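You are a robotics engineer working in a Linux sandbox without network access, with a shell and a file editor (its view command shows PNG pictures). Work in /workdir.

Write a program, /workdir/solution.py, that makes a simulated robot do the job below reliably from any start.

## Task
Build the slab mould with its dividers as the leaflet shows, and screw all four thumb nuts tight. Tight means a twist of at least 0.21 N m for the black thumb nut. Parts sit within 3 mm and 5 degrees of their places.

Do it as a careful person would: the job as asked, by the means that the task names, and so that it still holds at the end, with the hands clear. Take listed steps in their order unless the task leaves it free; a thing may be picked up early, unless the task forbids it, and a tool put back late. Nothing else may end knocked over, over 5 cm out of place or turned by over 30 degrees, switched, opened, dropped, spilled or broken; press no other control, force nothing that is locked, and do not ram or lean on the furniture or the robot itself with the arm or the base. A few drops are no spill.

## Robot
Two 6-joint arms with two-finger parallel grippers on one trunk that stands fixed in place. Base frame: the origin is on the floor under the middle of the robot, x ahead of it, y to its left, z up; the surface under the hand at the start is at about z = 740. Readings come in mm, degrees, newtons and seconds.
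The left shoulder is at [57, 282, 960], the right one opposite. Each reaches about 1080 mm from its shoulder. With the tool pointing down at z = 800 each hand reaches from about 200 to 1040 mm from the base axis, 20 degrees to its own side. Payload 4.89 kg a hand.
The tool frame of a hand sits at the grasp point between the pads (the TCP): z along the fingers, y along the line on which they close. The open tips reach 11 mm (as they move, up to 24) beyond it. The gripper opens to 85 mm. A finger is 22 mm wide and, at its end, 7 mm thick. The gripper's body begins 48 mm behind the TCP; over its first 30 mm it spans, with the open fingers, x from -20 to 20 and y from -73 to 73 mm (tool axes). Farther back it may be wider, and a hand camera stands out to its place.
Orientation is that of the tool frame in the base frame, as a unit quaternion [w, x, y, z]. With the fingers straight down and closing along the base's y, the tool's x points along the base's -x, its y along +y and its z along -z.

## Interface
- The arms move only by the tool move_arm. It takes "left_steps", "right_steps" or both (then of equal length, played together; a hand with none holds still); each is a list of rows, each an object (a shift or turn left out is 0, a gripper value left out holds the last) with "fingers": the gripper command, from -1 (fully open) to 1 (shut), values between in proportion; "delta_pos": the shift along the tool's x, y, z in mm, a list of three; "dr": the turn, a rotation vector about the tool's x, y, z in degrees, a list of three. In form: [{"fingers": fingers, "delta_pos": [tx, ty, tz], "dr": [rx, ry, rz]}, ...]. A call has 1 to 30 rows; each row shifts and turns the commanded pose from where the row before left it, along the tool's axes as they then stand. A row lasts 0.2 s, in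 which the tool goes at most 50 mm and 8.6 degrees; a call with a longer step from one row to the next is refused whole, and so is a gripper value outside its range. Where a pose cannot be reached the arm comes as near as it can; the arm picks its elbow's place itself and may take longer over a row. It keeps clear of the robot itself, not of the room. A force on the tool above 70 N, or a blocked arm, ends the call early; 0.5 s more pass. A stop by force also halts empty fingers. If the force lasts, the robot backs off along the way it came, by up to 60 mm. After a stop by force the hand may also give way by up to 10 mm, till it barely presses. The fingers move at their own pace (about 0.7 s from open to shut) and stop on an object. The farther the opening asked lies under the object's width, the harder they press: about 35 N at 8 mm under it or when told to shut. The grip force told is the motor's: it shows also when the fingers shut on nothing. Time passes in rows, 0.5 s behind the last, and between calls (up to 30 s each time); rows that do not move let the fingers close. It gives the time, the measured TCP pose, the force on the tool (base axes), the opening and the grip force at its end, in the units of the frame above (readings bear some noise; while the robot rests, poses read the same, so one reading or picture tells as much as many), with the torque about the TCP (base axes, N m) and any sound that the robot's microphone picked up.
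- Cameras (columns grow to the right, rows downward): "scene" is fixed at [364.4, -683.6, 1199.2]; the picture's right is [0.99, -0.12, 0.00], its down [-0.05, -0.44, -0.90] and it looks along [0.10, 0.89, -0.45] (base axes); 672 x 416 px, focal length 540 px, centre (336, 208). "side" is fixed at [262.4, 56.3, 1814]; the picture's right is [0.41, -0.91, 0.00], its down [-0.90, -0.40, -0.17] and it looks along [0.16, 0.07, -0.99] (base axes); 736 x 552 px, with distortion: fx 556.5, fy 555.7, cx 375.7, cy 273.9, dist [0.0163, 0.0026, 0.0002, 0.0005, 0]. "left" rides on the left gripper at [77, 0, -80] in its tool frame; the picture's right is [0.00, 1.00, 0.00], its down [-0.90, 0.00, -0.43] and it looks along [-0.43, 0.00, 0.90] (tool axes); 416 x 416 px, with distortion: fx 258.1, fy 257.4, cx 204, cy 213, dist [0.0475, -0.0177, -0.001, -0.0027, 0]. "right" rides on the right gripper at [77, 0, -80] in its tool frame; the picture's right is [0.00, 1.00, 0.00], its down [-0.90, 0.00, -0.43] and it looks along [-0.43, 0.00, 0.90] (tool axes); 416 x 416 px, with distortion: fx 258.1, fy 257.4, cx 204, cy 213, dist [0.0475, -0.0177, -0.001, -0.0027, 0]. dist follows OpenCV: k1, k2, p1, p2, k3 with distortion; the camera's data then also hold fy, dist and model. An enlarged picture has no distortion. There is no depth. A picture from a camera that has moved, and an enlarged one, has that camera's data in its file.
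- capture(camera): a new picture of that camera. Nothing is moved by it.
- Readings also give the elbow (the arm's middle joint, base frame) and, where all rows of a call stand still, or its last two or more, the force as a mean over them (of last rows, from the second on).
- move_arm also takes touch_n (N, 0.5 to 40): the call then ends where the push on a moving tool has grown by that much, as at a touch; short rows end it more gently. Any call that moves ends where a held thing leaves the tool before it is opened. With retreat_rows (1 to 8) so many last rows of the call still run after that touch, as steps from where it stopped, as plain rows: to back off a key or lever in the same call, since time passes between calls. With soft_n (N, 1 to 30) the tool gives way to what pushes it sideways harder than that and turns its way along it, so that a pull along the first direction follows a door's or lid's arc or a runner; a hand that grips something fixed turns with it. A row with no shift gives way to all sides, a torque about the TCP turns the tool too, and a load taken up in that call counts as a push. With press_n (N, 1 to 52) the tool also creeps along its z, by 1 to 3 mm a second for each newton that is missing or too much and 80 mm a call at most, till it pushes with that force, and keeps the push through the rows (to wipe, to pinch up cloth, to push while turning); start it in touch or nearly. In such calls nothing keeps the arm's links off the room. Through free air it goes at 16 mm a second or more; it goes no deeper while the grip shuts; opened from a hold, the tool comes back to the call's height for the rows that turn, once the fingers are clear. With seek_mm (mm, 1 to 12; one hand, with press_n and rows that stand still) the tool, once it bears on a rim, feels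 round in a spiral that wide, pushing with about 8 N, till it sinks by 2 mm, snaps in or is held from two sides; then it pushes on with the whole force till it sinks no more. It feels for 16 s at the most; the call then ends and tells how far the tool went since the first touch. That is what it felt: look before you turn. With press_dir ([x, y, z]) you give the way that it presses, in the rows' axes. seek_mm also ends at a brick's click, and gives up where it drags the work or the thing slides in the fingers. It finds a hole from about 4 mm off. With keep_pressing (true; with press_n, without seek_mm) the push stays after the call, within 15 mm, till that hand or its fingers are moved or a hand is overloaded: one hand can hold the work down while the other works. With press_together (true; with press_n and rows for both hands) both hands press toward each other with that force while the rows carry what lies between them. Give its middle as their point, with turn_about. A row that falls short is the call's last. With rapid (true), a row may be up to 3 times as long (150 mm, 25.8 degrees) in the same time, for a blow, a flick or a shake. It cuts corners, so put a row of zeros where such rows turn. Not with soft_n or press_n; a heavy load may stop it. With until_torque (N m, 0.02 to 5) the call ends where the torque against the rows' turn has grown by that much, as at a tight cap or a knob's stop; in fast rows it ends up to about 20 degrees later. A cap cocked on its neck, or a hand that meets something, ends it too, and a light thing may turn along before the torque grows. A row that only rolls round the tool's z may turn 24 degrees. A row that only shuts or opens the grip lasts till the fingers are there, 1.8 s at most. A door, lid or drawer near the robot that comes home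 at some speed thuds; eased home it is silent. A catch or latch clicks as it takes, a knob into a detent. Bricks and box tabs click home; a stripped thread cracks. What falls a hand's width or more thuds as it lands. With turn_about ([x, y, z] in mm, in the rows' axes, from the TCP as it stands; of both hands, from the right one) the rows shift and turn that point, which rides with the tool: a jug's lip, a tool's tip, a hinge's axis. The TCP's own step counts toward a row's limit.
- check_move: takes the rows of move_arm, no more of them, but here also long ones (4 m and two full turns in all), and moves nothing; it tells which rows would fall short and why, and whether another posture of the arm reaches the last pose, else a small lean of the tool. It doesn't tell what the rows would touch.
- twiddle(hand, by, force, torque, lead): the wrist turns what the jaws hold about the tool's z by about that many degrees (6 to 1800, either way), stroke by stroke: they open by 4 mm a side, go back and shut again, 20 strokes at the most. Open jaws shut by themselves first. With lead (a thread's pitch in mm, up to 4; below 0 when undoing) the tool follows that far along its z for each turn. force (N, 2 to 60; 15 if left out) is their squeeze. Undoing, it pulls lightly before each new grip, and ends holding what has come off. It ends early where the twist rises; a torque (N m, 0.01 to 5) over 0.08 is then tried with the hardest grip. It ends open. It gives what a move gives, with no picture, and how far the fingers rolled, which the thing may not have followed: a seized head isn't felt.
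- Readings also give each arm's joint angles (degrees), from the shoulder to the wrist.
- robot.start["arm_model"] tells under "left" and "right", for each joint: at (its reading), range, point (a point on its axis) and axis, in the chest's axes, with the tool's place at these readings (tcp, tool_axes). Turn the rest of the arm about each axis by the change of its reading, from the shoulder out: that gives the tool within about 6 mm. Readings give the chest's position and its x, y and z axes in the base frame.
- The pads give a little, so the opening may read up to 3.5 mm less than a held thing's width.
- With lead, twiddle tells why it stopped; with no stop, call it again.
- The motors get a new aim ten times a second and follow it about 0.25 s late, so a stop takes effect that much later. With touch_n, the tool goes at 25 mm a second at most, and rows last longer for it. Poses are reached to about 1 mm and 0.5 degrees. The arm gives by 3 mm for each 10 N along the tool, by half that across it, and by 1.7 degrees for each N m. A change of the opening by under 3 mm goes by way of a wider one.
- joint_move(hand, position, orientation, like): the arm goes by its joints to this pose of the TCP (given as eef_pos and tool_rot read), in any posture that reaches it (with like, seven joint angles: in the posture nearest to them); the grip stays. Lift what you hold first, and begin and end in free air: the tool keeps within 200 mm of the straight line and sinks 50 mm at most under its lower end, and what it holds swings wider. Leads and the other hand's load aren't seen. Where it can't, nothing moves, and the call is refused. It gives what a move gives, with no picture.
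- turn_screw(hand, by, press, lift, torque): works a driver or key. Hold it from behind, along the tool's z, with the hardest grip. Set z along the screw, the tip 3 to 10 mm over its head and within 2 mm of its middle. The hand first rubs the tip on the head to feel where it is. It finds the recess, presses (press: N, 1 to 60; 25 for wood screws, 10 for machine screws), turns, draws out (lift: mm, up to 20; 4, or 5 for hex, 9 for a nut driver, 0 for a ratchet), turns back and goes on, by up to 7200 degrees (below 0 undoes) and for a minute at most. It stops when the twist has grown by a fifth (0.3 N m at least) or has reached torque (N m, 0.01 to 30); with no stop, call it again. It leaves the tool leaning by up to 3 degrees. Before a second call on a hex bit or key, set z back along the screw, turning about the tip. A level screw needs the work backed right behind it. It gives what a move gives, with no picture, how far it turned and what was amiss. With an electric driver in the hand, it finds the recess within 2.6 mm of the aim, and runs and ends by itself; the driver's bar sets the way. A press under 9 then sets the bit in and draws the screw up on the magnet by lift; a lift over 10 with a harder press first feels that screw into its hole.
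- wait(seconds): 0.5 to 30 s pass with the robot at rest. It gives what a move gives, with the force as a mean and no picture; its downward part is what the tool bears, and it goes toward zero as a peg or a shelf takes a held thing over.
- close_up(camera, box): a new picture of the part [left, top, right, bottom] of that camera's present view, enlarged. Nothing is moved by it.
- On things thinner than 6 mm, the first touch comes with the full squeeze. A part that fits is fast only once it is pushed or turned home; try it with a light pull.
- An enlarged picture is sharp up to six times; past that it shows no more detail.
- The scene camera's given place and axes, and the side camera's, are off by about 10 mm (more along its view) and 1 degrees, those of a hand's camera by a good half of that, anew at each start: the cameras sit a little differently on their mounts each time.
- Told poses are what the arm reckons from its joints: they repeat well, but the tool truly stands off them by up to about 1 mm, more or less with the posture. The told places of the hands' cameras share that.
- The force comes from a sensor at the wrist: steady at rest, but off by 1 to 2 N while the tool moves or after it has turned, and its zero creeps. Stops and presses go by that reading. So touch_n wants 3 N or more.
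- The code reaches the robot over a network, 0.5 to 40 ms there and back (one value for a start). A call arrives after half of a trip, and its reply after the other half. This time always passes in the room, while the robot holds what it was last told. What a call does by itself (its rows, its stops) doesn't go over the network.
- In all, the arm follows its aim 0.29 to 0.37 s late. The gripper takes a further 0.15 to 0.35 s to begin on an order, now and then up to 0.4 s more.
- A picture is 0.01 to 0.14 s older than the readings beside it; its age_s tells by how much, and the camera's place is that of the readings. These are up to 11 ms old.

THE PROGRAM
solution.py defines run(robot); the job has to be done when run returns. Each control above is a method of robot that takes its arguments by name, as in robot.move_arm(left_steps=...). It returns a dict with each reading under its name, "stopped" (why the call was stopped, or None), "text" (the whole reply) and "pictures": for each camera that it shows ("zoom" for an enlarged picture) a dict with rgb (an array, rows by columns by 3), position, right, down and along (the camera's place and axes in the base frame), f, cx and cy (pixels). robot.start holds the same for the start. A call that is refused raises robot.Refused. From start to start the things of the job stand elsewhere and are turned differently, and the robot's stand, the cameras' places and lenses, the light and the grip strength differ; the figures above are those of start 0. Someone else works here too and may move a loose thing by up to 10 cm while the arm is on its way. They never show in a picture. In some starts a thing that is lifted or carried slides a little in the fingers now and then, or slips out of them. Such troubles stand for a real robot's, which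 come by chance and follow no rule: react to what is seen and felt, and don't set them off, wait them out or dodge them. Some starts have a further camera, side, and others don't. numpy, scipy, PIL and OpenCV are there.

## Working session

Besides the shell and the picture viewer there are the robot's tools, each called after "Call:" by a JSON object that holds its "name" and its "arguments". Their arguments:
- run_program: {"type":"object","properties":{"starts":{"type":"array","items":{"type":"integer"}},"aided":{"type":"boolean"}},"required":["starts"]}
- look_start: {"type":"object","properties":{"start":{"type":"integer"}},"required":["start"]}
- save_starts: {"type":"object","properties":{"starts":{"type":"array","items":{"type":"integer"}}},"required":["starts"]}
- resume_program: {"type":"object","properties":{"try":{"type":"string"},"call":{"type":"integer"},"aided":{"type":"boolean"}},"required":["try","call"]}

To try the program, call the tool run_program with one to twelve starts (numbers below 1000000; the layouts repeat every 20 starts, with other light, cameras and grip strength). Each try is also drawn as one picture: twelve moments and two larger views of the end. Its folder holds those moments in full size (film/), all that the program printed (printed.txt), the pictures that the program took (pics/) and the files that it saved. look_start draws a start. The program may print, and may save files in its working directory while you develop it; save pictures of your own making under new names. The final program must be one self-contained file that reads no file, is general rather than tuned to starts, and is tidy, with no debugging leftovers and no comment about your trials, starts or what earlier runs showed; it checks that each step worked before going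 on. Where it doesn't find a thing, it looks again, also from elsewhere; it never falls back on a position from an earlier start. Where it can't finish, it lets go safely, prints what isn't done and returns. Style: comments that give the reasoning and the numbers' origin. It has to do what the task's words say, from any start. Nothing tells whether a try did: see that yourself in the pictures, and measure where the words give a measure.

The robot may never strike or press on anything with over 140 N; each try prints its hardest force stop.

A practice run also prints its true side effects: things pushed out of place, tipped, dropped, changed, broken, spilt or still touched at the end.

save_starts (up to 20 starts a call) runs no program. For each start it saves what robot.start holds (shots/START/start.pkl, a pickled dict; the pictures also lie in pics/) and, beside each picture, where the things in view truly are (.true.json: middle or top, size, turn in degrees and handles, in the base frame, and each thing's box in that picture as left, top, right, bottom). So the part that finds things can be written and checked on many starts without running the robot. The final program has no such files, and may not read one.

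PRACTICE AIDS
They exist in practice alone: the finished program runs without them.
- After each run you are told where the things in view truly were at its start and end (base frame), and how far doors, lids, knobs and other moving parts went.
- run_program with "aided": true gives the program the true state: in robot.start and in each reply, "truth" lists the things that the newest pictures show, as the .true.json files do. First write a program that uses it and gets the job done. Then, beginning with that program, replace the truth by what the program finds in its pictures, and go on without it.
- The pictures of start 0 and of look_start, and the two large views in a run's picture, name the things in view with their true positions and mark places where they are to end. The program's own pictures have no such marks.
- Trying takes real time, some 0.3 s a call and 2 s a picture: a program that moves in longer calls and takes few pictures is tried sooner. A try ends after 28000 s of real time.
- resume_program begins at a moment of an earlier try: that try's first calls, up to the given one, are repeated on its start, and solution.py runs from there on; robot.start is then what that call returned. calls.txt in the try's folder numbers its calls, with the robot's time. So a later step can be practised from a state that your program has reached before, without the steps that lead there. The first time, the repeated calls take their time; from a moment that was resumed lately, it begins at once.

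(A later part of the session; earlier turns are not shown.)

Call:
{"name": "run_program", "arguments": {"starts": [22,27,30,33,37,39,46,41,44,48,54,58], "aided": true}}

```text
start 22: the program ran to its end; ended at 2340 s after 1078 calls; force stops 0; side effects: none; picture: runs/028_start22/film.png
truly, at the start (base frame, mm): mould base middle [633.0, 91.0, 782.0], turned -99.0 degrees; long mould wall middle [697.0, 396.0, 762.0], turned 179.0 degrees; short mould wall middle [612.0, 304.0, 762.0], turned -86.0 degrees; long divider middle [648.0, -265.0, 783.0], turned -7.0 degrees; dark batten middle [469.0, 195.0, 747.0], turned -4.0 degrees; long mould wall middle [712.0, 520.0, 762.0], turned -9.0 degrees; short mould wall middle [465.0, 449.0, 762.0], turned 160.0 degrees; long divider middle [644.0, -301.0, 783.0], turned -7.0 degrees; dark batten middle [411.0, 236.0, 747.0], turned 179.0 degrees; short divider middle [665.0, -122.0, 783.0], turned -7.0 degrees; short divider middle [661.0, -158.0, 783.0], turned -7.0 degrees; short divider middle [657.0, -194.0, 783.0], turned -7.0 degrees; short divider middle [653.0, -229.0, 783.0], turned -7.0 degrees; black thumb nut middle [450.0, -150.0, 749.0], turned 72.0 degrees; black thumb nut middle [426.0, -88.0, 749.0], turned -149.0 degrees; black thumb nut middle [428.0, -7.0, 749.0], turned 115.0 degrees
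truly, at the end (base frame, mm): mould base middle [634.0, 90.0, 782.0], turned -99.0 degrees; long mould wall middle [723.0, 76.0, 779.0], turned 81.0 degrees; short mould wall middle [652.0, 204.0, 779.0], turned -99.0 degrees; long divider middle [607.0, 95.0, 788.0], turned 81.0 degrees; dark batten middle [655.0, 220.0, 809.0], turned -99.0 degrees; long mould wall middle [546.0, 104.0, 779.0], turned -99.0 degrees; short mould wall middle [616.0, -24.0, 779.0], turned 81.0 degrees; long divider middle [660.0, 86.0, 788.0], turned 81.0 degrees; dark batten middle [614.0, -40.0, 809.0], turned 81.0 degrees; short divider middle [644.0, 155.0, 788.0], turned -9.0 degrees; short divider middle [637.0, 112.0, 788.0], turned -9.0 degrees; short divider middle [630.0, 69.0, 788.0], turned -9.0 degrees; short divider middle [623.0, 25.0, 788.0], turned -9.0 degrees; black thumb nut middle [702.0, -54.0, 825.0], turned 165.0 degrees; black thumb nut middle [567.0, 234.0, 825.0], turned -52.0 degrees; black thumb nut middle [743.0, 207.0, 825.0], turned -153.0 degrees
Trying again: the long wall has slipped out of the fingers
Trying again: the left arm was stopped on its way: stopped in row 1 (left hand): the held thing left the tool; the commanded pose is now the measured one

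start 27: the program ran to its end; ended at 2334 s after 1108 calls; force stops 0; side effects: none; picture: runs/028_start27/film.png
truly, at the start (base frame, mm): mould base middle [470.0, 131.0, 782.0], turned -83.0 degrees; long mould wall middle [407.0, 518.0, 762.0], turned 175.0 degrees; short mould wall middle [493.0, 383.0, 762.0], turned -88.0 degrees; long divider middle [517.0, -220.0, 783.0], turned -6.0 degrees; dark batten middle [313.0, 316.0, 747.0], turned -4.0 degrees; long mould wall middle [413.0, 459.0, 762.0], turned 0.0 degrees; short mould wall middle [452.0, 316.0, 762.0], turned -92.0 degrees; long divider middle [513.0, -256.0, 783.0], turned -6.0 degrees; dark batten middle [241.0, 227.0, 747.0], turned -5.0 degrees; short divider middle [531.0, -77.0, 783.0], turned -6.0 degrees; short divider middle [528.0, -112.0, 783.0], turned -6.0 degrees; short divider middle [524.0, -148.0, 783.0], turned -6.0 degrees; short divider middle [520.0, -184.0, 783.0], turned -6.0 degrees; black thumb nut middle [322.0, -124.0, 749.0], turned 151.0 degrees; black thumb nut middle [325.0, -201.0, 749.0], turned -126.0 degrees; black thumb nut middle [311.0, 72.0, 749.0], turned 76.0 degrees
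truly, at the end (base frame, mm): mould base middle [469.0, 130.0, 782.0], turned -83.0 degrees; long mould wall middle [558.0, 140.0, 779.0], turned 97.0 degrees; short mould wall middle [455.0, 244.0, 779.0], turned -83.0 degrees; long divider middle [442.0, 126.0, 788.0], turned -83.0 degrees; dark batten middle [453.0, 261.0, 809.0], turned -83.0 degrees; long mould wall middle [380.0, 119.0, 779.0], turned -83.0 degrees; short mould wall middle [483.0, 15.0, 779.0], turned 97.0 degrees; long divider middle [495.0, 133.0, 788.0], turned -83.0 degrees; dark batten middle [485.0, -2.0, 809.0], turned -83.0 degrees; short divider middle [461.0, 195.0, 788.0], turned 7.0 degrees; short divider middle [466.0, 151.0, 788.0], turned 7.0 degrees; short divider middle [471.0, 107.0, 788.0], turned 7.0 degrees; short divider middle [477.0, 64.0, 788.0], turned 7.0 degrees; black thumb nut middle [573.0, 9.0, 825.0], turned -120.0 degrees; black thumb nut middle [397.0, -12.0, 825.0], turned -61.0 degrees; black thumb nut middle [541.0, 271.0, 825.0], turned -74.0 degrees
Trying again: the thumb nut has slipped out of the fingers

start 30: the program ran to its end; ended at 1993 s after 1260 calls; force stops 0; side effects: none; picture: runs/028_start30/film.png
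truly, at the start (base frame, mm): mould base middle [590.0, 181.0, 782.0], turned -85.0 degrees; long mould wall middle [513.0, 555.0, 762.0], turned -1.0 degrees; short mould wall middle [495.0, 657.0, 762.0], turned -129.0 degrees; long divider middle [614.0, -155.0, 783.0], turned 1.0 degrees; dark batten middle [414.0, 197.0, 747.0], turned -4.0 degrees; long mould wall middle [537.0, 478.0, 762.0], turned -16.0 degrees; short mould wall middle [606.0, 386.0, 762.0], turned -92.0 degrees; long divider middle [615.0, -191.0, 783.0], turned 1.0 degrees; dark batten middle [351.0, 278.0, 747.0], turned -1.0 degrees; short divider middle [613.0, -11.0, 783.0], turned 1.0 degrees; short divider middle [613.0, -47.0, 783.0], turned 1.0 degrees; short divider middle [614.0, -83.0, 783.0], turned 1.0 degrees; short divider middle [614.0, -119.0, 783.0], turned 1.0 degrees; black thumb nut middle [341.0, -24.0, 749.0], turned -71.0 degrees; black thumb nut middle [327.0, 109.0, 749.0], turned 8.0 degrees; black thumb nut middle [480.0, -18.0, 749.0], turned 167.0 degrees
truly, at the end (base frame, mm): mould base middle [590.0, 181.0, 782.0], turned -85.0 degrees; long mould wall middle [679.0, 187.0, 779.0], turned 95.0 degrees; short mould wall middle [581.0, 295.0, 779.0], turned -85.0 degrees; long divider middle [564.0, 178.0, 788.0], turned -85.0 degrees; dark batten middle [602.0, 49.0, 809.0], turned -86.0 degrees; long mould wall middle [501.0, 173.0, 779.0], turned -85.0 degrees; short mould wall middle [600.0, 65.0, 779.0], turned 95.0 degrees; long divider middle [617.0, 183.0, 788.0], turned -85.0 degrees; dark batten middle [326.0, 367.0, 747.0], turned -5.0 degrees; short divider middle [585.0, 247.0, 788.0], turned 5.0 degrees; short divider middle [588.0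, 203.0, 788.0], turned 5.0 degrees; short divider middle [592.0, 158.0, 788.0], turned 5.0 degrees; short divider middle [596.0, 115.0, 788.0], turned 5.0 degrees; black thumb nut middle [341.0, -24.0, 749.0], turned -71.0 degrees; black thumb nut middle [327.0, 109.0, 749.0], turned 8.0 degrees; black thumb nut middle [480.0, -18.0, 749.0], turned 167.0 degrees
Trying again: the long wall has slipped out of the fingers
Trying again: the batten is no longer where it was seen
Trying again: neither hand finds a way to take the batten
Trying again: neither hand finds a way to take the batten
Trying again: neither hand finds a way to take the batten
Trying again: neither hand finds a way to take the batten
Trying again: neither hand finds a way to take the batten
Trying again: neither hand finds a way to take the batten
Trying again: neither hand finds a way to take the batten
Trying again: neither hand finds a way to take the batten
Trying again: neither hand finds a way to take the batten
 File "solution.py", line 1665, in work
    self.fill(seats)
    ~~~~~~~~~^^^^^^^
  File "solution.py", line 1660, in fill
    raise GiveUp(f"no {seats[0].kind.name} went in at {ATTEMPTS} attempts")
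<run_path>.GiveUp: no batten went in at 9 attempts

start 33: the program ran to its end; ended at 2468 s after 1147 calls; force stops 0; side effects: none; picture: runs/028_start33/film.png
truly, at the start (base frame, mm): mould base middle [522.0, 97.0, 782.0], turned -91.0 degrees; long mould wall middle [531.0, 569.0, 762.0], turned -36.0 degrees; short mould wall middle [549.0, 345.0, 762.0], turned -80.0 degrees; long divider middle [527.0, -241.0, 783.0], turned 9.0 degrees; dark batten middle [355.0, 115.0, 747.0], turned -8.0 degrees; long mould wall middle [557.0, 428.0, 762.0], turned 176.0 degrees; short mould wall middle [516.0, 283.0, 762.0], turned -98.0 degrees; long divider middle [532.0, -276.0, 783.0], turned 9.0 degrees; dark batten middle [287.0, 308.0, 747.0], turned 2.0 degrees; short divider middle [505.0, -98.0, 783.0], turned 9.0 degrees; short divider middle [511.0, -134.0, 783.0], turned 9.0 degrees; short divider middle [516.0, -170.0, 783.0], turned 9.0 degrees; short divider middle [521.0, -205.0, 783.0], turned 9.0 degrees; black thumb nut middle [345.0, -175.0, 749.0], turned -64.0 degrees; black thumb nut middle [316.0, -36.0, 749.0], turned 80.0 degrees; black thumb nut middle [385.0, 284.0, 749.0], turned -22.0 degrees
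truly, at the end (base frame, mm): mould base middle [521.0, 98.0, 782.0], turned -91.0 degrees; long mould wall middle [609.0, 96.0, 779.0], turned 89.0 degrees; short mould wall middle [522.0, 214.0, 779.0], turned -91.0 degrees; long divider middle [493.0, 99.0, 788.0], turned 89.0 degrees; dark batten middle [523.0, 230.0, 809.0], turned -91.0 degrees; long mould wall middle [431.0, 100.0, 779.0], turned -91.0 degrees; short mould wall middle [519.0, -18.0, 779.0], turned 89.0 degrees; long divider middle [547.0, 98.0, 788.0], turned 89.0 degrees; dark batten middle [518.0, -33.0, 809.0], turned 89.0 degrees; short divider middle [522.0, 164.0, 788.0], turned -1.0 degrees; short divider middle [521.0, 120.0, 788.0], turned -1.0 degrees; short divider middle [520.0, 76.0, 788.0], turned -1.0 degrees; short divider middle [520.0, 32.0, 788.0], turned -1.0 degrees; black thumb nut middle [607.0, -36.0, 825.0], turned 35.0 degrees; black thumb nut middle [434.0, 231.0, 825.0], turned 169.0 degrees; black thumb nut middle [612.0, 228.0, 825.0], turned 78.0 degrees
Trying again: the short wall has slipped out of the fingers
Trying again: the thumb nut is no longer where it was seen

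start 37: the program ran to its end; ended at 2340 s after 1047 calls; force stops 0; side effects: none; picture: runs/028_start37/film.png
truly, at the start (base frame, mm): mould base middle [510.0, 138.0, 782.0], turned -93.0 degrees; long mould wall middle [414.0, 603.0, 762.0], turned 130.0 degrees; short mould wall middle [439.0, 387.0, 762.0], turned -86.0 degrees; long divider middle [490.0, -253.0, 783.0], turned -4.0 degrees; dark batten middle [336.0, 236.0, 747.0], turned 3.0 degrees; long mould wall middle [392.0, 457.0, 762.0], turned -1.0 degrees; short mould wall middle [455.0, 324.0, 762.0], turned -93.0 degrees; long divider middle [488.0, -289.0, 783.0], turned -4.0 degrees; dark batten middle [264.0, 281.0, 747.0], turned 6.0 degrees; short divider middle [500.0, -110.0, 783.0], turned -4.0 degrees; short divider middle [498.0, -146.0, 783.0], turned -4.0 degrees; short divider middle [495.0, -182.0, 783.0], turned -4.0 degrees; short divider middle [493.0, -218.0, 783.0], turned -4.0 degrees; black thumb nut middle [304.0, -159.0, 749.0], turned 19.0 degrees; black thumb nut middle [311.0, 54.0, 749.0], turned 7.0 degrees; black thumb nut middle [240.0, -21.0, 749.0], turned -74.0 degrees
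truly, at the end (base frame, mm): mould base middle [509.0, 138.0, 782.0], turned -93.0 degrees; long mould wall middle [598.0, 133.0, 779.0], turned 88.0 degrees; short mould wall middle [513.0, 253.0, 779.0], turned -93.0 degrees; long divider middle [482.0, 139.0, 788.0], turned 88.0 degrees; dark batten middle [515.0, 270.0, 809.0], turned 87.0 degrees; long mould wall middle [420.0, 142.0, 779.0], turned -92.0 degrees; short mould wall middle [504.0, 22.0, 779.0], turned 87.0 degrees; long divider middle [536.0, 136.0, 788.0], turned 88.0 degrees; dark batten middle [502.0, 6.0, 809.0], turned 88.0 degrees; short divider middle [512.0, 203.0, 788.0], turned -2.0 degrees; short divider middle [510.0, 160.0, 788.0], turned -3.0 degrees; short divider middle [508.0, 115.0, 788.0], turned -3.0 degrees; short divider middle [506.0, 71.0, 788.0], turned -3.0 degrees; black thumb nut middle [414.0, 10.0, 825.0], turned 110.0 degrees; black thumb nut middle [604.0, 266.0, 825.0], turned 105.0 degrees; black thumb nut middle [426.0, 274.0, 825.0], turned 137.0 degrees

start 39: the program ran to its end; ended at 666 s after 408 calls; force stops 0; side effects: none; picture: runs/028_start39/film.png
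truly, at the start (base frame, mm): mould base middle [497.0, -2.0, 782.0], turned 82.0 degrees; long mould wall middle [481.0, 417.0, 762.0], turned -23.0 degrees; short mould wall middle [390.0, 252.0, 762.0], turned -98.0 degrees; long divider middle [451.0, -396.0, 783.0], turned -30.0 degrees; dark batten middle [327.0, 40.0, 747.0], turned 1.0 degrees; long mould wall middle [449.0, 305.0, 762.0], turned -2.0 degrees; short mould wall middle [449.0, 187.0, 762.0], turned -87.0 degrees; long divider middle [433.0, -427.0, 783.0], turned -30.0 degrees; dark batten middle [277.0, 76.0, 747.0], turned -177.0 degrees; short divider middle [524.0, -271.0, 783.0], turned -30.0 degrees; short divider middle [506.0, -302.0, 783.0], turned -30.0 degrees; short divider middle [488.0, -334.0, 783.0], turned -30.0 degrees; short divider middle [470.0, -365.0, 783.0], turned -30.0 degrees; black thumb nut middle [221.0, 219.0, 749.0], turned -140.0 degrees; black thumb nut middle [342.0, -153.0, 749.0], turned 170.0 degrees; black thumb nut middle [298.0, -222.0, 749.0], turned 125.0 degrees
truly, at the end (base frame, mm): mould base middle [497.0, -2.0, 782.0], turned 82.0 degrees; long mould wall middle [481.0, 417.0, 762.0], turned -23.0 degrees; short mould wall middle [390.0, 252.0, 762.0], turned -98.0 degrees; long divider middle [451.0, -396.0, 783.0], turned -30.0 degrees; dark batten middle [327.0, 40.0, 747.0], turned 1.0 degrees; long mould wall middle [449.0, 305.0, 762.0], turned -2.0 degrees; short mould wall middle [449.0, 187.0, 762.0], turned -87.0 degrees; long divider middle [433.0, -427.0, 783.0], turned -30.0 degrees; dark batten middle [277.0, 76.0, 747.0], turned -177.0 degrees; short divider middle [524.0, -271.0, 783.0], turned -30.0 degrees; short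 divider middle [506.0, -302.0, 783.0], turned -30.0 degrees; short divider middle [488.0, -334.0, 783.0], turned -30.0 degrees; short divider middle [470.0, -365.0, 783.0], turned -30.0 degrees; black thumb nut middle [221.0, 219.0, 749.0], turned -140.0 degrees; black thumb nut middle [342.0, -153.0, 749.0], turned 170.0 degrees; black thumb nut middle [298.0, -222.0, 749.0], turned 125.0 degrees
Trying again: the seat of the far long wall is not to be seen
Trying again: the fingers missed the long wall
Trying again: the fingers missed the long wall
Trying again: the fingers missed the long wall
Trying again: the fingers missed the long wall
Trying again: the fingers missed the long wall
Trying again: the fingers missed the long wall
Trying again: the fingers missed the long wall
Trying again: the fingers missed the long wall
le "solution.py", line 1665, in work
    self.fill(seats)
    ~~~~~~~~~^^^^^^^
  File "solution.py", line 1660, in fill
    raise GiveUp(f"no {seats[0].kind.name} went in at {ATTEMPTS} attempts")
<run_path>.GiveUp: no long wall went in at 9 attempts

start 46: the program ran to its end; ended at 2346 s after 1106 calls; force stops 0; side effects: none; picture: runs/028_start46/film.png
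truly, at the start (base frame, mm): mould base middle [535.0, 30.0, 782.0], turned -97.0 degrees; long mould wall middle [431.0, 459.0, 762.0], turned 17.0 degrees; short mould wall middle [550.0, 311.0, 762.0], turned -79.0 degrees; long divider middle [536.0, -331.0, 783.0], turned -9.0 degrees; dark batten middle [358.0, 213.0, 747.0], turned -9.0 degrees; long mould wall middle [599.0, 370.0, 762.0], turned -1.0 degrees; short mould wall middle [562.0, 226.0, 762.0], turned -88.0 degrees; long divider middle [531.0, -367.0, 783.0], turned -9.0 degrees; dark batten middle [286.0, 86.0, 747.0], turned -3.0 degrees; short divider middle [558.0, -189.0, 783.0], turned -9.0 degrees; short divider middle [553.0, -224.0, 783.0], turned -9.0 degrees; short divider middle [547.0, -260.0, 783.0], turned -9.0 degrees; short divider middle [542.0, -296.0, 783.0], turned -9.0 degrees; black thumb nut middle [357.0, -84.0, 749.0], turned -84.0 degrees; black thumb nut middle [408.0, -263.0, 749.0], turned 122.0 degrees; black thumb nut middle [428.0, 247.0, 749.0], turned -41.0 degrees
truly, at the end (base frame, mm): mould base middle [533.0, 31.0, 782.0], turned -97.0 degrees; long mould wall middle [622.0, 21.0, 779.0], turned 83.0 degrees; short mould wall middle [547.0, 146.0, 779.0], turned -97.0 degrees; long divider middle [507.0, 35.0, 788.0], turned 83.0 degrees; dark batten middle [517.0, -100.0, 809.0], turned -97.0 degrees; long mould wall middle [444.0, 42.0, 779.0], turned -97.0 degrees; short mould wall middle [520.0, -83.0, 779.0], turned 83.0 degrees; long divider middle [561.0, 28.0, 788.0], turned 83.0 degrees; dark batten middle [548.0, 162.0, 809.0], turned -97.0 degrees; short divider middle [542.0, 97.0, 788.0], turned -7.0 degrees; short divider middle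 [537.0, 53.0, 788.0], turned -7.0 degrees; short divider middle [531.0, 10.0, 788.0], turned -7.0 degrees; short divider middle [526.0, -34.0, 788.0], turned -7.0 degrees; black thumb nut middle [460.0, 173.0, 825.0], turned 117.0 degrees; black thumb nut middle [429.0, -89.0, 825.0], turned -146.0 degrees; black thumb nut middle [637.0, 152.0, 825.0], turned 56.0 degrees
Trying again: the thumb nut is no longer where it was seen

start 41: the program ran to its end; ended at 524 s after 341 calls; force stops 0; side effects: none; picture: runs/028_start41/film.png
truly, at the start (base frame, mm): mould base middle [614.0, 119.0, 782.0], turned 94.0 degrees; long mould wall middle [512.0, 518.0, 762.0], turned 0.0 degrees; short mould wall middle [455.0, 421.0, 762.0], turned 99.0 degrees; long divider middle [528.0, -249.0, 783.0], turned 6.0 degrees; dark batten middle [421.0, 232.0, 747.0], turned 179.0 degrees; long mould wall middle [504.0, 617.0, 762.0], turned -166.0 degrees; short mould wall middle [566.0, 354.0, 762.0], turned -102.0 degrees; long divider middle [531.0, -285.0, 783.0], turned 6.0 degrees; dark batten middle [364.0, 222.0, 747.0], turned 4.0 degrees; short divider middle [513.0, -106.0, 783.0], turned 6.0 degrees; short divider middle [516.0, -141.0, 783.0], turned 6.0 degrees; short divider middle [520.0, -177.0, 783.0], turned 6.0 degrees; short divider middle [524.0, -213.0, 783.0], turned 6.0 degrees; black thumb nut middle [706.0, -93.0, 749.0], turned 48.0 degrees; black thumb nut middle [363.0, -163.0, 749.0], turned 146.0 degrees; black thumb nut middle [437.0, -38.0, 749.0], turned 21.0 degrees
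truly, at the end (base frame, mm): mould base middle [614.0, 119.0, 782.0], turned 94.0 degrees; long mould wall middle [512.0, 518.0, 762.0], turned 0.0 degrees; short mould wall middle [455.0, 421.0, 762.0], turned 99.0 degrees; long divider middle [528.0, -249.0, 783.0], turned 6.0 degrees; dark batten middle [421.0, 232.0, 747.0], turned 179.0 degrees; long mould wall middle [507.0, 599.0, 750.0], turned 176.0 degrees; short mould wall middle [566.0, 354.0, 762.0], turned -102.0 degrees; long divider middle [531.0, -285.0, 783.0], turned 6.0 degrees; dark batten middle [364.0, 222.0, 747.0], turned 4.0 degrees; short divider middle [513.0, -106.0, 783.0], turned 6.0 degrees; short divider middle [516.0, -141.0, 783.0], turned 6.0 degrees; short divider middle [520.0, -177.0, 783.0], turned 6.0 degrees; short divider middle [524.0, -213.0, 783.0], turned 6.0 degrees; black thumb nut middle [706.0, -93.0, 749.0], turned 48.0 degrees; black thumb nut middle [363.0, -163.0, 749.0], turned 146.0 degrees; black thumb nut middle [437.0, -38.0, 749.0], turned 21.0 degrees
Trying again: the long wall has slipped out of the fingers
le "solution.py", line 1665, in work
    self.fill(seats)
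    ~~~~~~~~~^^^^^^^
  File "solution.py", line 1660, in fill
    raise GiveUp(f"no {seats[0].kind.name} went in at {ATTEMPTS} attempts")
<run_path>.GiveUp: no long wall went in at 9 attempts

start 44: the program ran to its end; ended at 2475 s after 1133 calls; force stops 0; side effects: none; picture: runs/028_start44/film.png
truly, at the start (base frame, mm): mould base middle [596.0, 70.0, 782.0], turned -93.0 degrees; long mould wall middle [556.0, 413.0, 762.0], turned -2.0 degrees; short mould wall middle [559.0, 304.0, 762.0], turned -99.0 degrees; long divider middle [515.0, -261.0, 783.0], turned 2.0 degrees; dark batten middle [436.0, 120.0, 747.0], turned 6.0 degrees; long mould wall middle [567.0, 356.0, 762.0], turned -2.0 degrees; short mould wall middle [517.0, 253.0, 762.0], turned -90.0 degrees; long divider middle [516.0, -297.0, 783.0], turned 2.0 degrees; dark batten middle [342.0, 182.0, 747.0], turned -7.0 degrees; short divider middle [511.0, -117.0, 783.0], turned 2.0 degrees; short divider middle [512.0, -153.0, 783.0], turned 2.0 degrees; short divider middle [513.0, -189.0, 783.0], turned 2.0 degrees; short divider middle [514.0, -225.0, 783.0], turned 2.0 degrees; black thumb nut middle [362.0, 31.0, 749.0], turned -92.0 degrees; black thumb nut middle [383.0, -56.0, 749.0], turned -88.0 degrees; black thumb nut middle [413.0, 301.0, 749.0], turned -150.0 degrees
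truly, at the end (base frame, mm): mould base middle [594.0, 70.0, 782.0], turned -93.0 degrees; long mould wall middle [684.0, 65.0, 779.0], turned 87.0 degrees; short mould wall middle [600.0, 185.0, 779.0], turned -93.0 degrees; long divider middle [567.0, 70.0, 788.0], turned 87.0 degrees; dark batten middle [601.0, 201.0, 809.0], turned 87.0 degrees; long mould wall middle [505.0, 74.0, 779.0], turned -93.0 degrees; short mould wall middle [588.0, -46.0, 779.0], turned 87.0 degrees; long divider middle [621.0, 68.0, 788.0], turned 87.0 degrees; dark batten middle [588.0, -62.0, 809.0], turned -93.0 degrees; short divider middle [598.0, 135.0, 788.0], turned -3.0 degrees; short divider middle [595.0, 91.0, 788.0], turned -3.0 degrees; short divider middle [593.0, 47.0, 788.0], turned -3.0 degrees; short divider middle [591.0, 4.0, 788.0], turned -3.0 degrees; black thumb nut middle [512.0, 206.0, 825.0], turned 0.0 degrees; black thumb nut middle [676.0, -67.0, 825.0], turned 3.0 degrees; black thumb nut middle [690.0, 197.0, 825.0], turned 58.0 degrees
Trying again: the batten is no longer where it was seen
Trying again: the batten has slipped out of the fingers

start 48: the program ran to its end; ended at 2301 s after 1040 calls; force stops 0; side effects: none; picture: runs/028_start48/film.png
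truly, at the start (base frame, mm): mould base middle [511.0, 66.0, 782.0], turned -90.0 degrees; long mould wall middle [506.0, 533.0, 762.0], turned -171.0 degrees; short mould wall middle [485.0, 357.0, 762.0], turned 83.0 degrees; long divider middle [491.0, -285.0, 783.0], turned -3.0 degrees; dark batten middle [369.0, 189.0, 747.0], turned -3.0 degrees; long mould wall middle [493.0, 443.0, 762.0], turned 9.0 degrees; short mould wall middle [492.0, 283.0, 762.0], turned -105.0 degrees; long divider middle [489.0, -321.0, 783.0], turned -3.0 degrees; dark batten middle [300.0, 170.0, 747.0], turned -10.0 degrees; short divider middle [500.0, -141.0, 783.0], turned -3.0 degrees; short divider middle [498.0, -177.0, 783.0], turned -3.0 degrees; short divider middle [496.0, -213.0, 783.0], turned -3.0 degrees; short divider middle [494.0, -249.0, 783.0], turned -3.0 degrees; black thumb nut middle [311.0, -35.0, 749.0], turned -147.0 degrees; black thumb nut middle [273.0, -136.0, 749.0], turned 26.0 degrees; black thumb nut middle [343.0, -118.0, 749.0], turned -26.0 degrees
truly, at the end (base frame, mm): mould base middle [511.0, 65.0, 782.0], turned -90.0 degrees; long mould wall middle [600.0, 66.0, 779.0], turned 91.0 degrees; short mould wall middle [512.0, -50.0, 779.0], turned 90.0 degrees; long divider middle [484.0, 65.0, 788.0], turned -89.0 degrees; dark batten middle [510.0, 197.0, 809.0], turned -90.0 degrees; long mould wall middle [421.0, 65.0, 779.0], turned -89.0 degrees; short mould wall middle [509.0, 181.0, 779.0], turned -90.0 degrees; long divider middle [538.0, 66.0, 788.0], turned -89.0 degrees; dark batten middle [512.0, -67.0, 809.0], turned -90.0 degrees; short divider middle [510.0, 131.0, 788.0], turned 1.0 degrees; short divider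 middle [510.0, 87.0, 788.0], turned 0.0 degrees; short divider middle [511.0, 43.0, 788.0], turned 0.0 degrees; short divider middle [511.0, -1.0, 788.0], turned 0.0 degrees; black thumb nut middle [421.0, 196.0, 825.0], turned -57.0 degrees; black thumb nut middle [423.0, -68.0, 825.0], turned 120.0 degrees; black thumb nut middle [601.0, -66.0, 825.0], turned 73.0 degrees

start 54: the program ran to its end; ended at 2965 s after 1447 calls; force stops 0; side effects: none; picture: runs/028_start54/film.png
truly, at the start (base frame, mm): mould base middle [476.0, 135.0, 782.0], turned 91.0 degrees; long mould wall middle [432.0, 565.0, 762.0], turned -12.0 degrees; short mould wall middle [350.0, 379.0, 762.0], turned -90.0 degrees; long divider middle [461.0, -248.0, 783.0], turned -11.0 degrees; dark batten middle [314.0, 174.0, 747.0], turned -3.0 degrees; long mould wall middle [397.0, 466.0, 762.0], turned 5.0 degrees; short mould wall middle [469.0, 332.0, 762.0], turned -84.0 degrees; long divider middle [455.0, -283.0, 783.0], turned -11.0 degrees; dark batten middle [261.0, 227.0, 747.0], turned -2.0 degrees; short divider middle [488.0, -106.0, 783.0], turned -11.0 degrees; short divider middle [481.0, -142.0, 783.0], turned -11.0 degrees; short divider middle [475.0, -177.0, 783.0], turned -11.0 degrees; short divider middle [468.0, -213.0, 783.0], turned -11.0 degrees; black thumb nut middle [276.0, -4.0, 749.0], turned -154.0 degrees; black thumb nut middle [306.0, -167.0, 749.0], turned 83.0 degrees; black thumb nut middle [225.0, 89.0, 749.0], turned -19.0 degrees
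truly, at the end (base frame, mm): mould base middle [475.0, 136.0, 782.0], turned 91.0 degrees; long mould wall middle [564.0, 138.0, 779.0], turned 91.0 degrees; short mould wall middle [474.0, 252.0, 779.0], turned -89.0 degrees; long divider middle [448.0, 136.0, 788.0], turned -90.0 degrees; dark batten middle [473.0, 269.0, 809.0], turned -89.0 degrees; long mould wall middle [385.0, 135.0, 779.0], turned -89.0 degrees; short mould wall middle [476.0, 21.0, 779.0], turned 91.0 degrees; long divider middle [502.0, 137.0, 788.0], turned -90.0 degrees; dark batten middle [477.0, 5.0, 809.0], turned -89.0 degrees; short divider middle [475.0, 202.0, 788.0], turned 1.0 degrees; short divider middle [475.0, 159.0, 788.0], turned 1.0 degrees; short divider middle [475.0, 115.0, 788.0], turned 1.0 degrees; short divider middle [475.0, 71.0, 788.0], turned 1.0 degrees; black thumb nut middle [384.0, 267.0, 825.0], turned -63.0 degrees; black thumb nut middle [388.0, 3.0, 825.0], turned 171.0 degrees; black thumb nut middle [562.0, 270.0, 825.0], turned -44.0 degrees
Trying again: the short divider 2 does not go in

start 58: the program ran to its end; ended at 2179 s after 1010 calls; force stops 0; side effects: none; picture: runs/028_start58/film.png
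truly, at the start (base frame, mm): mould base middle [481.0, 147.0, 782.0], turned -85.0 degrees; long mould wall middle [496.0, 499.0, 762.0], turned -4.0 degrees; short mould wall middle [313.0, 360.0, 762.0], turned 94.0 degrees; long divider middle [419.0, -203.0, 783.0], turned -14.0 degrees; dark batten middle [311.0, 207.0, 747.0], turned 0.0 degrees; long mould wall middle [512.0, 609.0, 762.0], turned -5.0 degrees; short mould wall middle [544.0, 369.0, 762.0], turned -80.0 degrees; long divider middle [411.0, -238.0, 783.0], turned -14.0 degrees; dark batten middle [264.0, 207.0, 747.0], turned 1.0 degrees; short divider middle [455.0, -64.0, 783.0], turned -14.0 degrees; short divider middle [446.0, -99.0, 783.0], turned -14.0 degrees; short divider middle [437.0, -134.0, 783.0], turned -14.0 degrees; short divider middle [428.0, -168.0, 783.0], turned -14.0 degrees; black thumb nut middle [270.0, 34.0, 749.0], turned 149.0 degrees; black thumb nut middle [291.0, -129.0, 749.0], turned -76.0 degrees; black thumb nut middle [216.0, 139.0, 749.0], turned 92.0 degrees
truly, at the end (base frame, mm): mould base middle [480.0, 147.0, 782.0], turned -85.0 degrees; long mould wall middle [391.0, 138.0, 779.0], turned -85.0 degrees; short mould wall middle [490.0, 31.0, 779.0], turned 95.0 degrees; long divider middle [453.0, 144.0, 788.0], turned -85.0 degrees; dark batten middle [468.0, 277.0, 809.0], turned 95.0 degrees; long mould wall middle [569.0, 154.0, 779.0], turned 95.0 degrees; short mould wall middle [470.0, 261.0, 779.0], turned -85.0 degrees; long divider middle [507.0, 148.0, 788.0], turned -85.0 degrees; dark batten middle [492.0, 15.0, 809.0], turned 95.0 degrees; short divider middle [474.0, 211.0, 788.0], turned 5.0 degrees; short divider middle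 [478.0, 168.0, 788.0], turned 5.0 degrees; short divider middle [482.0, 124.0, 788.0], turned 5.0 degrees; short divider middle [486.0, 81.0, 788.0], turned 5.0 degrees; black thumb nut middle [379.0, 270.0, 825.0], turned -125.0 degrees; black thumb nut middle [403.0, 7.0, 825.0], turned 14.0 degrees; black thumb nut middle [557.0, 286.0, 825.0], turned -179.0 degrees
```

```bash
cd /workdir; cut -c1-210 runs/028_start39/log.txt | head -60
```

```text
mould [496.26 -0.51 757.00 | 81.85 0.00 0.00] along 1.00 across 1.00 g -1.04
calib [50.78 2.18 -4.16 | 0.09 -0.36 -0.07] [503.59 46.32 756.13 | 81.65 0.00 0.00] 0.120
mould [500.54 -0.06 756.13 | 80.75 0.00 0.00] along 1.00 across 1.00 g 0.75
calib [-2.06 -3.81 1.31 | -0.90 0.21 0.03] [497.67 -2.01 757.84 | 81.67 0.00 0.00] 0.064
guesses long wall [(0.9, 452.0, 354.0, 786.0), (0.88, 482.0, 464.0, 786.0)]
missed by [0.00 0.20 -1.90 | 0.00 0.00 0.11]
inspect long wall [482.00 464.00 784.13 | 158.00 0.00 0.00] -> [502.50 460.50 784.13 | 158.00 0.00 0.00] [0.8, -0.31]
inspect long wall [502.50 460.50 784.13 | 158.00 0.00 0.00] -> [502.00 460.00 784.13 | 158.00 0.00 0.00] [0.96]
  fits [499.70 461.95 783.18 | -22.54 0.00 0.00] along 1.00 across 1.00 g -0.00 [(np.float64(0.66), np.float64(0.95), 783), (np.float64(1.0), np.float64(1.0), 783)]
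== far long wall left t 134.7 grip [0.00 0.00 -8.00 | 0.00 0.00 0.00]
   stud score 0.00 contrast 0.25 spread 1.3
mould [497.04 47.04 756.13 | 81.64 0.00 0.00] along 1.00 across 1.00 g 0.04
  refound True [48.43 7.72 0.00 | -0.03 0.00 0.00]
   stud score 0.00 contrast 0.63 spread 1.0
!! failure: the seat of the far long wall is not to be seen
#### saved at call 164 done 0 t 162.8
inspect long wall [499.70 461.95 784.13 | -22.54 0.00 0.00] -> [502.20 459.95 784.13 | 158.00 0.00 0.00] [0.95, -0.32]
  fits [500.07 461.56 782.90 | -22.55 0.00 0.00] along 1.00 across 1.00 g -0.00 [(np.float64(0.66), np.float64(0.95), 783), (np.float64(1.0), np.float64(1.0), 783)]
== far long wall left t 174.6 grip [0.00 0.00 -8.00 | 0.00 0.00 0.00]
   stud score 0.00 contrast 0.53 spread 1.3
mould [497.20 46.75 756.13 | 81.64 0.00 0.00] along 1.00 across 1.00 g 0.05
  refound False [-0.26 -0.20 0.00 | -0.01 0.00 0.00]
   stud score 0.00 contrast 0.61 spread 1.2
  sight [-0.44 -0.26 0.00 | -0.11 0.00 0.00] 1.00 1.00 g -0.16 gap 28.3
  align 3 0.27
!! failure: the fingers missed the long wall
#### saved at call 198 done 0 t 235.0
inspect long wall [500.07 461.56 784.13 | -22.55 0.00 0.00] -> [501.07 461.06 784.13 | 158.00 0.00 0.00] [0.96, -0.3]
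  fits [500.07 461.63 782.97 | -22.55 0.00 0.00] along 1.00 across 1.00 g -0.00 [(np.float64(0.66), np.float64(0.95), 783), (np.float64(1.0), np.float64(1.0), 783)]
== near long wall left t 237.3 grip [0.00 0.00 -8.00 | 0.00 0.00 0.00]
   stud score 0.10 contrast 0.72 spread 18.4
mould [497.07 46.60 756.13 | 81.64 0.00 0.00] along 1.00 across 1.00 g 0.03
  refound False [-0.42 -0.10 0.00 | -0.00 0.00 0.00]
   stud score 0.24 contrast 0.73 spread 14.4
  sight [-0.28 -0.37 0.00 | -0.17 0.00 -0.00] 1.00 1.00 g -0.16 gap 28.1
  align 3 0.42
!! failure: the fingers missed the long wall
#### saved at call 229 done 0 t 296.4
inspect long wall [500.07 461.63 784.13 | -22.55 0.00 0.00] -> [501.07 461.13 784.13 | 158.00 0.00 0.00] [0.95, -0.32]
  fits [500.08 461.53 783.19 | -22.54 0.00 0.00] along 1.00 across 1.00 g -0.00 [(np.float64(0.66), np.float64(0.95), 783), (np.float64(1.0), np.float64(1.0), 783)]
== near long wall left t 298.7 grip [0.00 0.00 -8.00 | 0.00 0.00 0.00]
missed by [0.72 -2.57 -0.53 | -0.08 0.24 -0.10]
   stud score 0.09 contrast 0.73 spread 19.0
mould [497.00 46.88 756.13 | 81.66 0.00 0.00] along 1.00 across 1.00 g 0.07
  refound False [-0.16 0.01 0.00 | 0.02 0.00 0.00]
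   stud score 0.22 contrast 0.74 spread 15.3
missed by [1.29 1.45 -1.33 | -0.30 0.07 -0.25]
  sight [-0.53 -0.33 0.00 | -0.23 0.00 0.00] 1.00 1.00 g -0.15 gap 28.3
  align 1 0.54
!! failure: the fingers missed the long wall
#### saved at call 260 done 0 t 358.0
inspect long wall [500.08 461.53 784.13 | -22.54 0.00 0.00] -> [499.58 461.03 784.13 | 158.00 0.00 0.00] [0.96, -0.29]
  fits [499.94 461.73 782.96 | -22.55 0.00 0.00] along 1.00 across 1.00 g -0.00 [(np.float64(0.66), np.float64(0.95), 783), (np.float64(1.0), np.float64(1.0), 783)]
== far long wall left t 360.5 grip [0.00 0.00 -8.00 | 0.00 0.00 0.00]
   stud score 0.00 contrast 0.54 spread 1.5
mould [496.83 47.10 756.13 | 81.66 0.00 0.00] along 1.00 across 1.00 g 0.02
  refound False [0.03 0.21 0.00 | 0.01 0.00 0.00]
   stud score 0.00 contrast 0.61 spread 1.0
  sight [-0.39 -0.20 0.00 | -0.10 0.00 -0.00] 1.00 1.00 g -0.13 gap 27.6
  align 0 0.25
```

```bash
cd /workdir && cut -c1-230 runs/028_start41/log.txt | head -70
```

```text
mould [609.58 113.69 757.00 | 94.08 0.00 0.00] along 1.00 across 1.00 g 1.26
calib [4.81 0.48 11.93 | 0.58 0.13 -0.40] [614.05 119.49 756.67 | 93.51 0.00 0.00] 0.084
missed by [-0.67 0.82 1.49 | 0.14 0.06 0.22]
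mould [620.20 109.74 756.67 | 93.50 0.00 0.00] along 1.00 across 1.00 g -1.24
calib [7.03 -4.29 -13.31 | -0.01 0.41 0.02] [614.15 119.21 757.83 | 93.48 0.00 0.00] 0.100
guesses long wall [(1.07, 514.0, 518.0, 786.0), (0.87, 504.0, 618.0, 786.0)]
inspect long wall [504.00 618.00 784.67 | 14.00 0.00 0.00] -> [506.50 619.00 784.67 | 14.00 0.00 0.00] [0.85, -0.11]
  fits [504.39 617.63 783.61 | -166.49 0.00 0.00] along 1.00 across 1.00 g -0.00 [(np.float64(0.66), np.float64(0.96), 784), (np.float64(1.0), np.float64(1.0), 784)]
== far long wall left t 128.7 grip [0.00 0.00 -8.00 | 180.00 0.00 0.00]
missed by [1.95 0.11 1.13 | 0.01 -0.17 0.16]
   stud score 0.65 contrast 0.95 spread 8.4
  guide off [-0.4  0.2  0. ]
   stud score 0.66 contrast 0.91 spread 7.1
  guide off [-0.5 -0.3  0. ]
  span 0.1 turn 0.11
  sight [0.24 0.43 0.00 | 0.13 0.00 0.00] 1.00 1.00 g -0.10 gap 28.3
  align 0 0.22
  sight [-3.00 -0.02 0.00 | -0.00 0.00 0.00] 0.00 1.00 g -0.00 gap 19.9
  in hand [-0.61 0.02 7.67 | 180.00 0.21 0.00]
stopped: stopped in row 10 (left hand): the held thing left the tool; the commanded pose is now the measured one
!! failure: the long wall has slipped out of the fingers
#### saved at call 173 done 0 t 177.0
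missed by [2.22 1.42 0.88 | 0.57 -0.18 -0.06]
!!TRUE new place long mould wall [511.0, 646.0, 750.0] yaw 177.0 tilt 90 call 176 t 182.8
guesses fallen long wall [(0.62, 509.0, 646.0, 761.0), (0.64, 509.0, 637.0, 781.0), (0.6, 521.0, 133.0, 781.0), (0.64, 509.0, 628.0, 809.0), (0.64, 518.0, 619.0, 837.0)]
inspect fallen long wall [509.00 628.00 808.83 | 178.00 0.00 0.00] -> [501.00 645.50 779.67 | 178.00 0.00 0.00] [0.28, 0.35, 0.34]
inspect fallen long wall [501.00 645.50 779.67 | 178.00 0.00 0.00] -> [499.00 648.00 779.67 | 176.00 0.00 0.00] [0.56, 0.63, 0.55]
  fits [510.83 646.75 758.11 | 176.49 0.00 0.00] along 1.00 across 1.00 g -0.00 [(np.float64(0.0), np.float64(0.98), 756), (np.float64(1.0), np.float64(1.0), 758), (np.float64(1.0), np.float64(1.0), 758), (np.float64(0.48), np.flo
  bare {(-1, -1): 0.7975308641975308, (-1, 1): 0.8666666666666667, (1, -1): 0.8049382716049382, (1, 1): 0.9012345679012346}
== draw aside 25.0
stopped: stopped in row 7 (left hand): the force on the tool changed by as much as was asked; the commanded pose now lies on the row's line, as far along as the tool got
#### saved at call 209 done 0 t 246.0
!!TRUE new place long mould wall [510.0, 622.0, 750.0] yaw 177.0 tilt 90 call 214 t 253.7
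inspect fallen long wall [510.83 646.75 758.11 | 176.49 0.00 0.00] -> [498.33 625.25 779.67 | 176.00 0.00 0.00] [0.45, 0.48, 0.38]
inspect fallen long wall [498.33 625.25 779.67 | 176.00 0.00 0.00] -> [499.33 623.25 779.67 | 176.00 0.00 0.00] [0.64, 0.72, 0.58]
  fits [510.09 622.42 758.30 | 176.62 0.00 0.00] along 1.00 across 1.00 g -0.00 [(np.float64(0.02), np.float64(0.98), 756), (np.float64(1.0), np.float64(1.0), 758), (np.float64(1.0), np.float64(1.0), 758), (np.float64(0.48), np.fl
  bare {(-1, -1): 0.8641975308641975, (-1, 1): 0.8592592592592593, (1, -1): 0.8592592592592593, (1, 1): 0.8666666666666667}
== draw aside 25.0
stopped: stopped in row 7 (left hand): the force on the tool changed by as much as was asked; the commanded pose now lies on the row's line, as far along as the tool got
#### saved at call 228 done 0 t 283.4
!!TRUE new place long mould wall [508.0, 597.0, 750.0] yaw 177.0 tilt 90 call 233 t 291.0
inspect fallen long wall [510.09 622.42 758.30 | 176.62 0.00 0.00] -> [497.59 600.92 779.67 | 176.00 0.00 0.00] [0.48, 0.52, 0.39]
inspect fallen long wall [497.59 600.92 779.67 | 176.00 0.00 0.00] -> [497.09 598.92 779.67 | 176.00 0.00 0.00] [0.57, 0.66, 0.54]
  fits [508.49 597.69 758.10 | 176.52 0.00 0.00] along 1.00 across 1.00 g -0.00 [(np.float64(0.0), np.float64(0.98), 756), (np.float64(1.0), np.float64(1.0), 758), (np.float64(1.0), np.float64(1.0), 758), (np.float64(0.88), np.flo
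  bare {(-1, -1): 0.8641975308641975, (-1, 1): 0.854320987654321, (1, -1): 0.8666666666666667, (1, 1): 0.8666666666666667}
== draw aside -25.0
stopped: stopped in row 8 (left hand): the force on the tool changed by as much as was asked; the commanded pose now lies on the row's line, as far along as the tool got
#### saved at call 247 done 0 t 320.1
inspect fallen long wall [508.49 597.69 758.10 | 176.52 0.00 0.00] -> [497.49 619.69 779.67 | 176.00 0.00 0.00] [0.29, 0.41, 0.33]
inspect fallen long wall [497.49 619.69 779.67 | 176.00 0.00 0.00] -> [498.49 622.19 779.67 | 176.00 0.00 0.00] [0.51, 0.59, 0.52]
  fits [509.71 621.93 758.04 | 175.12 0.00 0.00] along 1.00 across 1.00 g -0.00 [(np.float64(0.0), np.float64(0.97), 756), (np.float64(1.0), np.float64(1.0), 758), (np.float64(1.0), np.float64(1.0), 758), (np.float64(0.5), np.floa
  bare {(-1, -1): 0.8320987654320988, (-1, 1): 0.8740740740740741, (1, -1): 0.8, (1, 1): 0.8740740740740741}
== draw aside 25.0
stopped: stopped in row 7 (left hand): the force on the tool changed by as much as was asked; the commanded pose now lies on the row's line, as far along as the tool got
#### saved at call 266 done 0 t 358.5
inspect fallen long wall [509.71 621.93 758.04 | 175.12 0.00 0.00] -> [506.21 598.93 759.67 | 176.00 0.00 0.00] [0.64, 0.64, 0.41]
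inspect fallen long wall [506.21 598.93 759.67 | 176.00 0.00 0.00] -> [507.21 596.93 759.67 | 174.00 0.00 0.00] [0.7, 0.68, 0.51]
  fits [507.33 597.99 758.09 | 175.88 0.00 0.00] along 1.00 across 1.00 g -0.00 [(np.float64(1.0), np.float64(1.0), 758), (np.float64(1.0), np.float64(1.0), 758), (np.float64(1.0), np.float64(1.0), 758), (np.float64(1.0), np.float
  bare {(-1, -1): 0.8592592592592593, (-1, 1): 0.8666666666666667, (1, -1): 0.8345679012345679, (1, 1): 0.8666666666666667}
== draw aside 25.0
stopped: stopped in row 7 (left hand): the force on the tool changed by as much as was asked; the commanded pose now lies on the row's line, as far along as the tool got
#### saved at call 285 done 0 t 398.0
!!TRUE new place long mould wall [506.0, 573.0, 750.0] yaw 176.0 tilt 90 call 290 t 405.7
inspect fallen long wall [507.33 597.99 758.09 | 175.88 0.00 0.00] -> [494.83 576.49 779.67 | 176.00 0.00 0.00] [0.38, 0.41, 0.3]
inspect fallen long wall [494.83 576.49 779.67 | 176.00 0.00 0.00] -> [494.33 574.49 779.67 | 176.00 0.00 0.00] [0.56, 0.65, 0.5]
  fits [506.20 574.04 757.88 | 175.86 0.00 0.00] along 1.00 across 1.00 g -0.00 [(np.float64(0.0), np.float64(0.96), 756), (np.float64(1.0), np.float64(1.0), 758), (np.float64(1.0), np.float64(1.0), 758), (np.float64(0.9), np.floa
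  bare {(-1, -1): 0.8666666666666667, (-1, 1): 0.7333333333333333, (1, -1): 0.8666666666666667, (1, 1): 0.854320987654321}
== draw aside -25.0
stopped: stopped in row 8 (left hand): the force on the tool changed by as much as was asked; the commanded pose now lies on the row's line, as far along as the tool got
#### saved at call 304 done 0 t 439.7
```

```bash
cd /workdir && ls dev; ls runs/028_start39/pics | grep png | head -60 | tr '\n' ' '; cat runs/028_start39/pics/$(ls runs/028_start39/pics | grep zoom.json | head -1); head -30 runs/028_start39/calls.txt
```

```text
build.sh
calib.py
cfg.json
cols.py
ed.py
explib.py
harness.py
layouts.py
log.sh
meas.py
mont.py
off.py
off_state.py
ramp.py
stats.py
summ.py
t_fallen.py
t_survey.py
tile.py
x_drop.py
x_fallen.py
x_insert.py
x_nut.py
x_nutlook.py
x_park.py
x_play.py
x_prof.py
x_side.py
x_tri.py
x_zone.py
000_left.png 000_right.png 000_scene.png 000_side.png 003_zoom.png 006_zoom.png 007_zoom.png 008_zoom.png 009_zoom.png 010_zoom.png 012_zoom.png 013_zoom.png 014_zoom.png 015_zoom.png 016_zoom.png 019_zoom.png 020_zoom.png 021_zoom.png 022_zoom.png 023_zoom.png 025_zoom.png 026_zoom.png 027_zoom.png 028_zoom.png 029_zoom.png 032_zoom.png 033_zoom.png 034_zoom.png 035_zoom.png 036_zoom.png 038_zoom.png 039_zoom.png 040_zoom.png 041_zoom.png 042_zoom.png 045_zoom.png 046_zoom.png 047_zoom.png 048_zoom.png 049_zoom.png 051_zoom.png 052_zoom.png 053_zoom.png 054_zoom.png 055_zoom.png 058_zoom.png 059_zoom.png 060_zoom.png 061_zoom.png 062_zoom.png 064_zoom.png 065_zoom.png 067_zoom.png 068_zoom.png 069_zoom.png 072_zoom.png 074_zoom.png 077_zoom.png 079_zoom.png 083_zoom.png {"position": [540.9, 89.8, 1159.7], "right": [-0.0026, 1.0, 0.0028], "down": [0.9732, 0.0019, 0.2299], "along": [0.2299, 0.0033, -0.9732], "f": 263.3,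 "cx": 202.8, "cy": 212.3, "age_s": 0.037}1 2.4 s move_arm
2 4.6 s move_arm
3 4.7 s close_up
4 7.4 s move_arm
5 7.5 s close_up
6 7.7 s close_up
7 7.7 s close_up
8 7.8 s close_up
9 7.8 s close_up
10 10.8 s move_arm
11 10.8 s close_up
12 11.2 s close_up
13 11.3 s close_up
14 11.3 s close_up
15 11.4 s close_up
16 14.0 s move_arm
17 14.1 s close_up
18 14.3 s close_up
19 14.3 s close_up
20 14.4 s close_up
21 14.4 s close_up
22 18.0 s move_arm
23 18.1 s close_up
24 18.3 s close_up
25 18.4 s close_up
26 18.4 s close_up
27 18.5 s close_up
28 22.1 s move_arm
29 22.1 s close_up
30 22.5 s close_up
```

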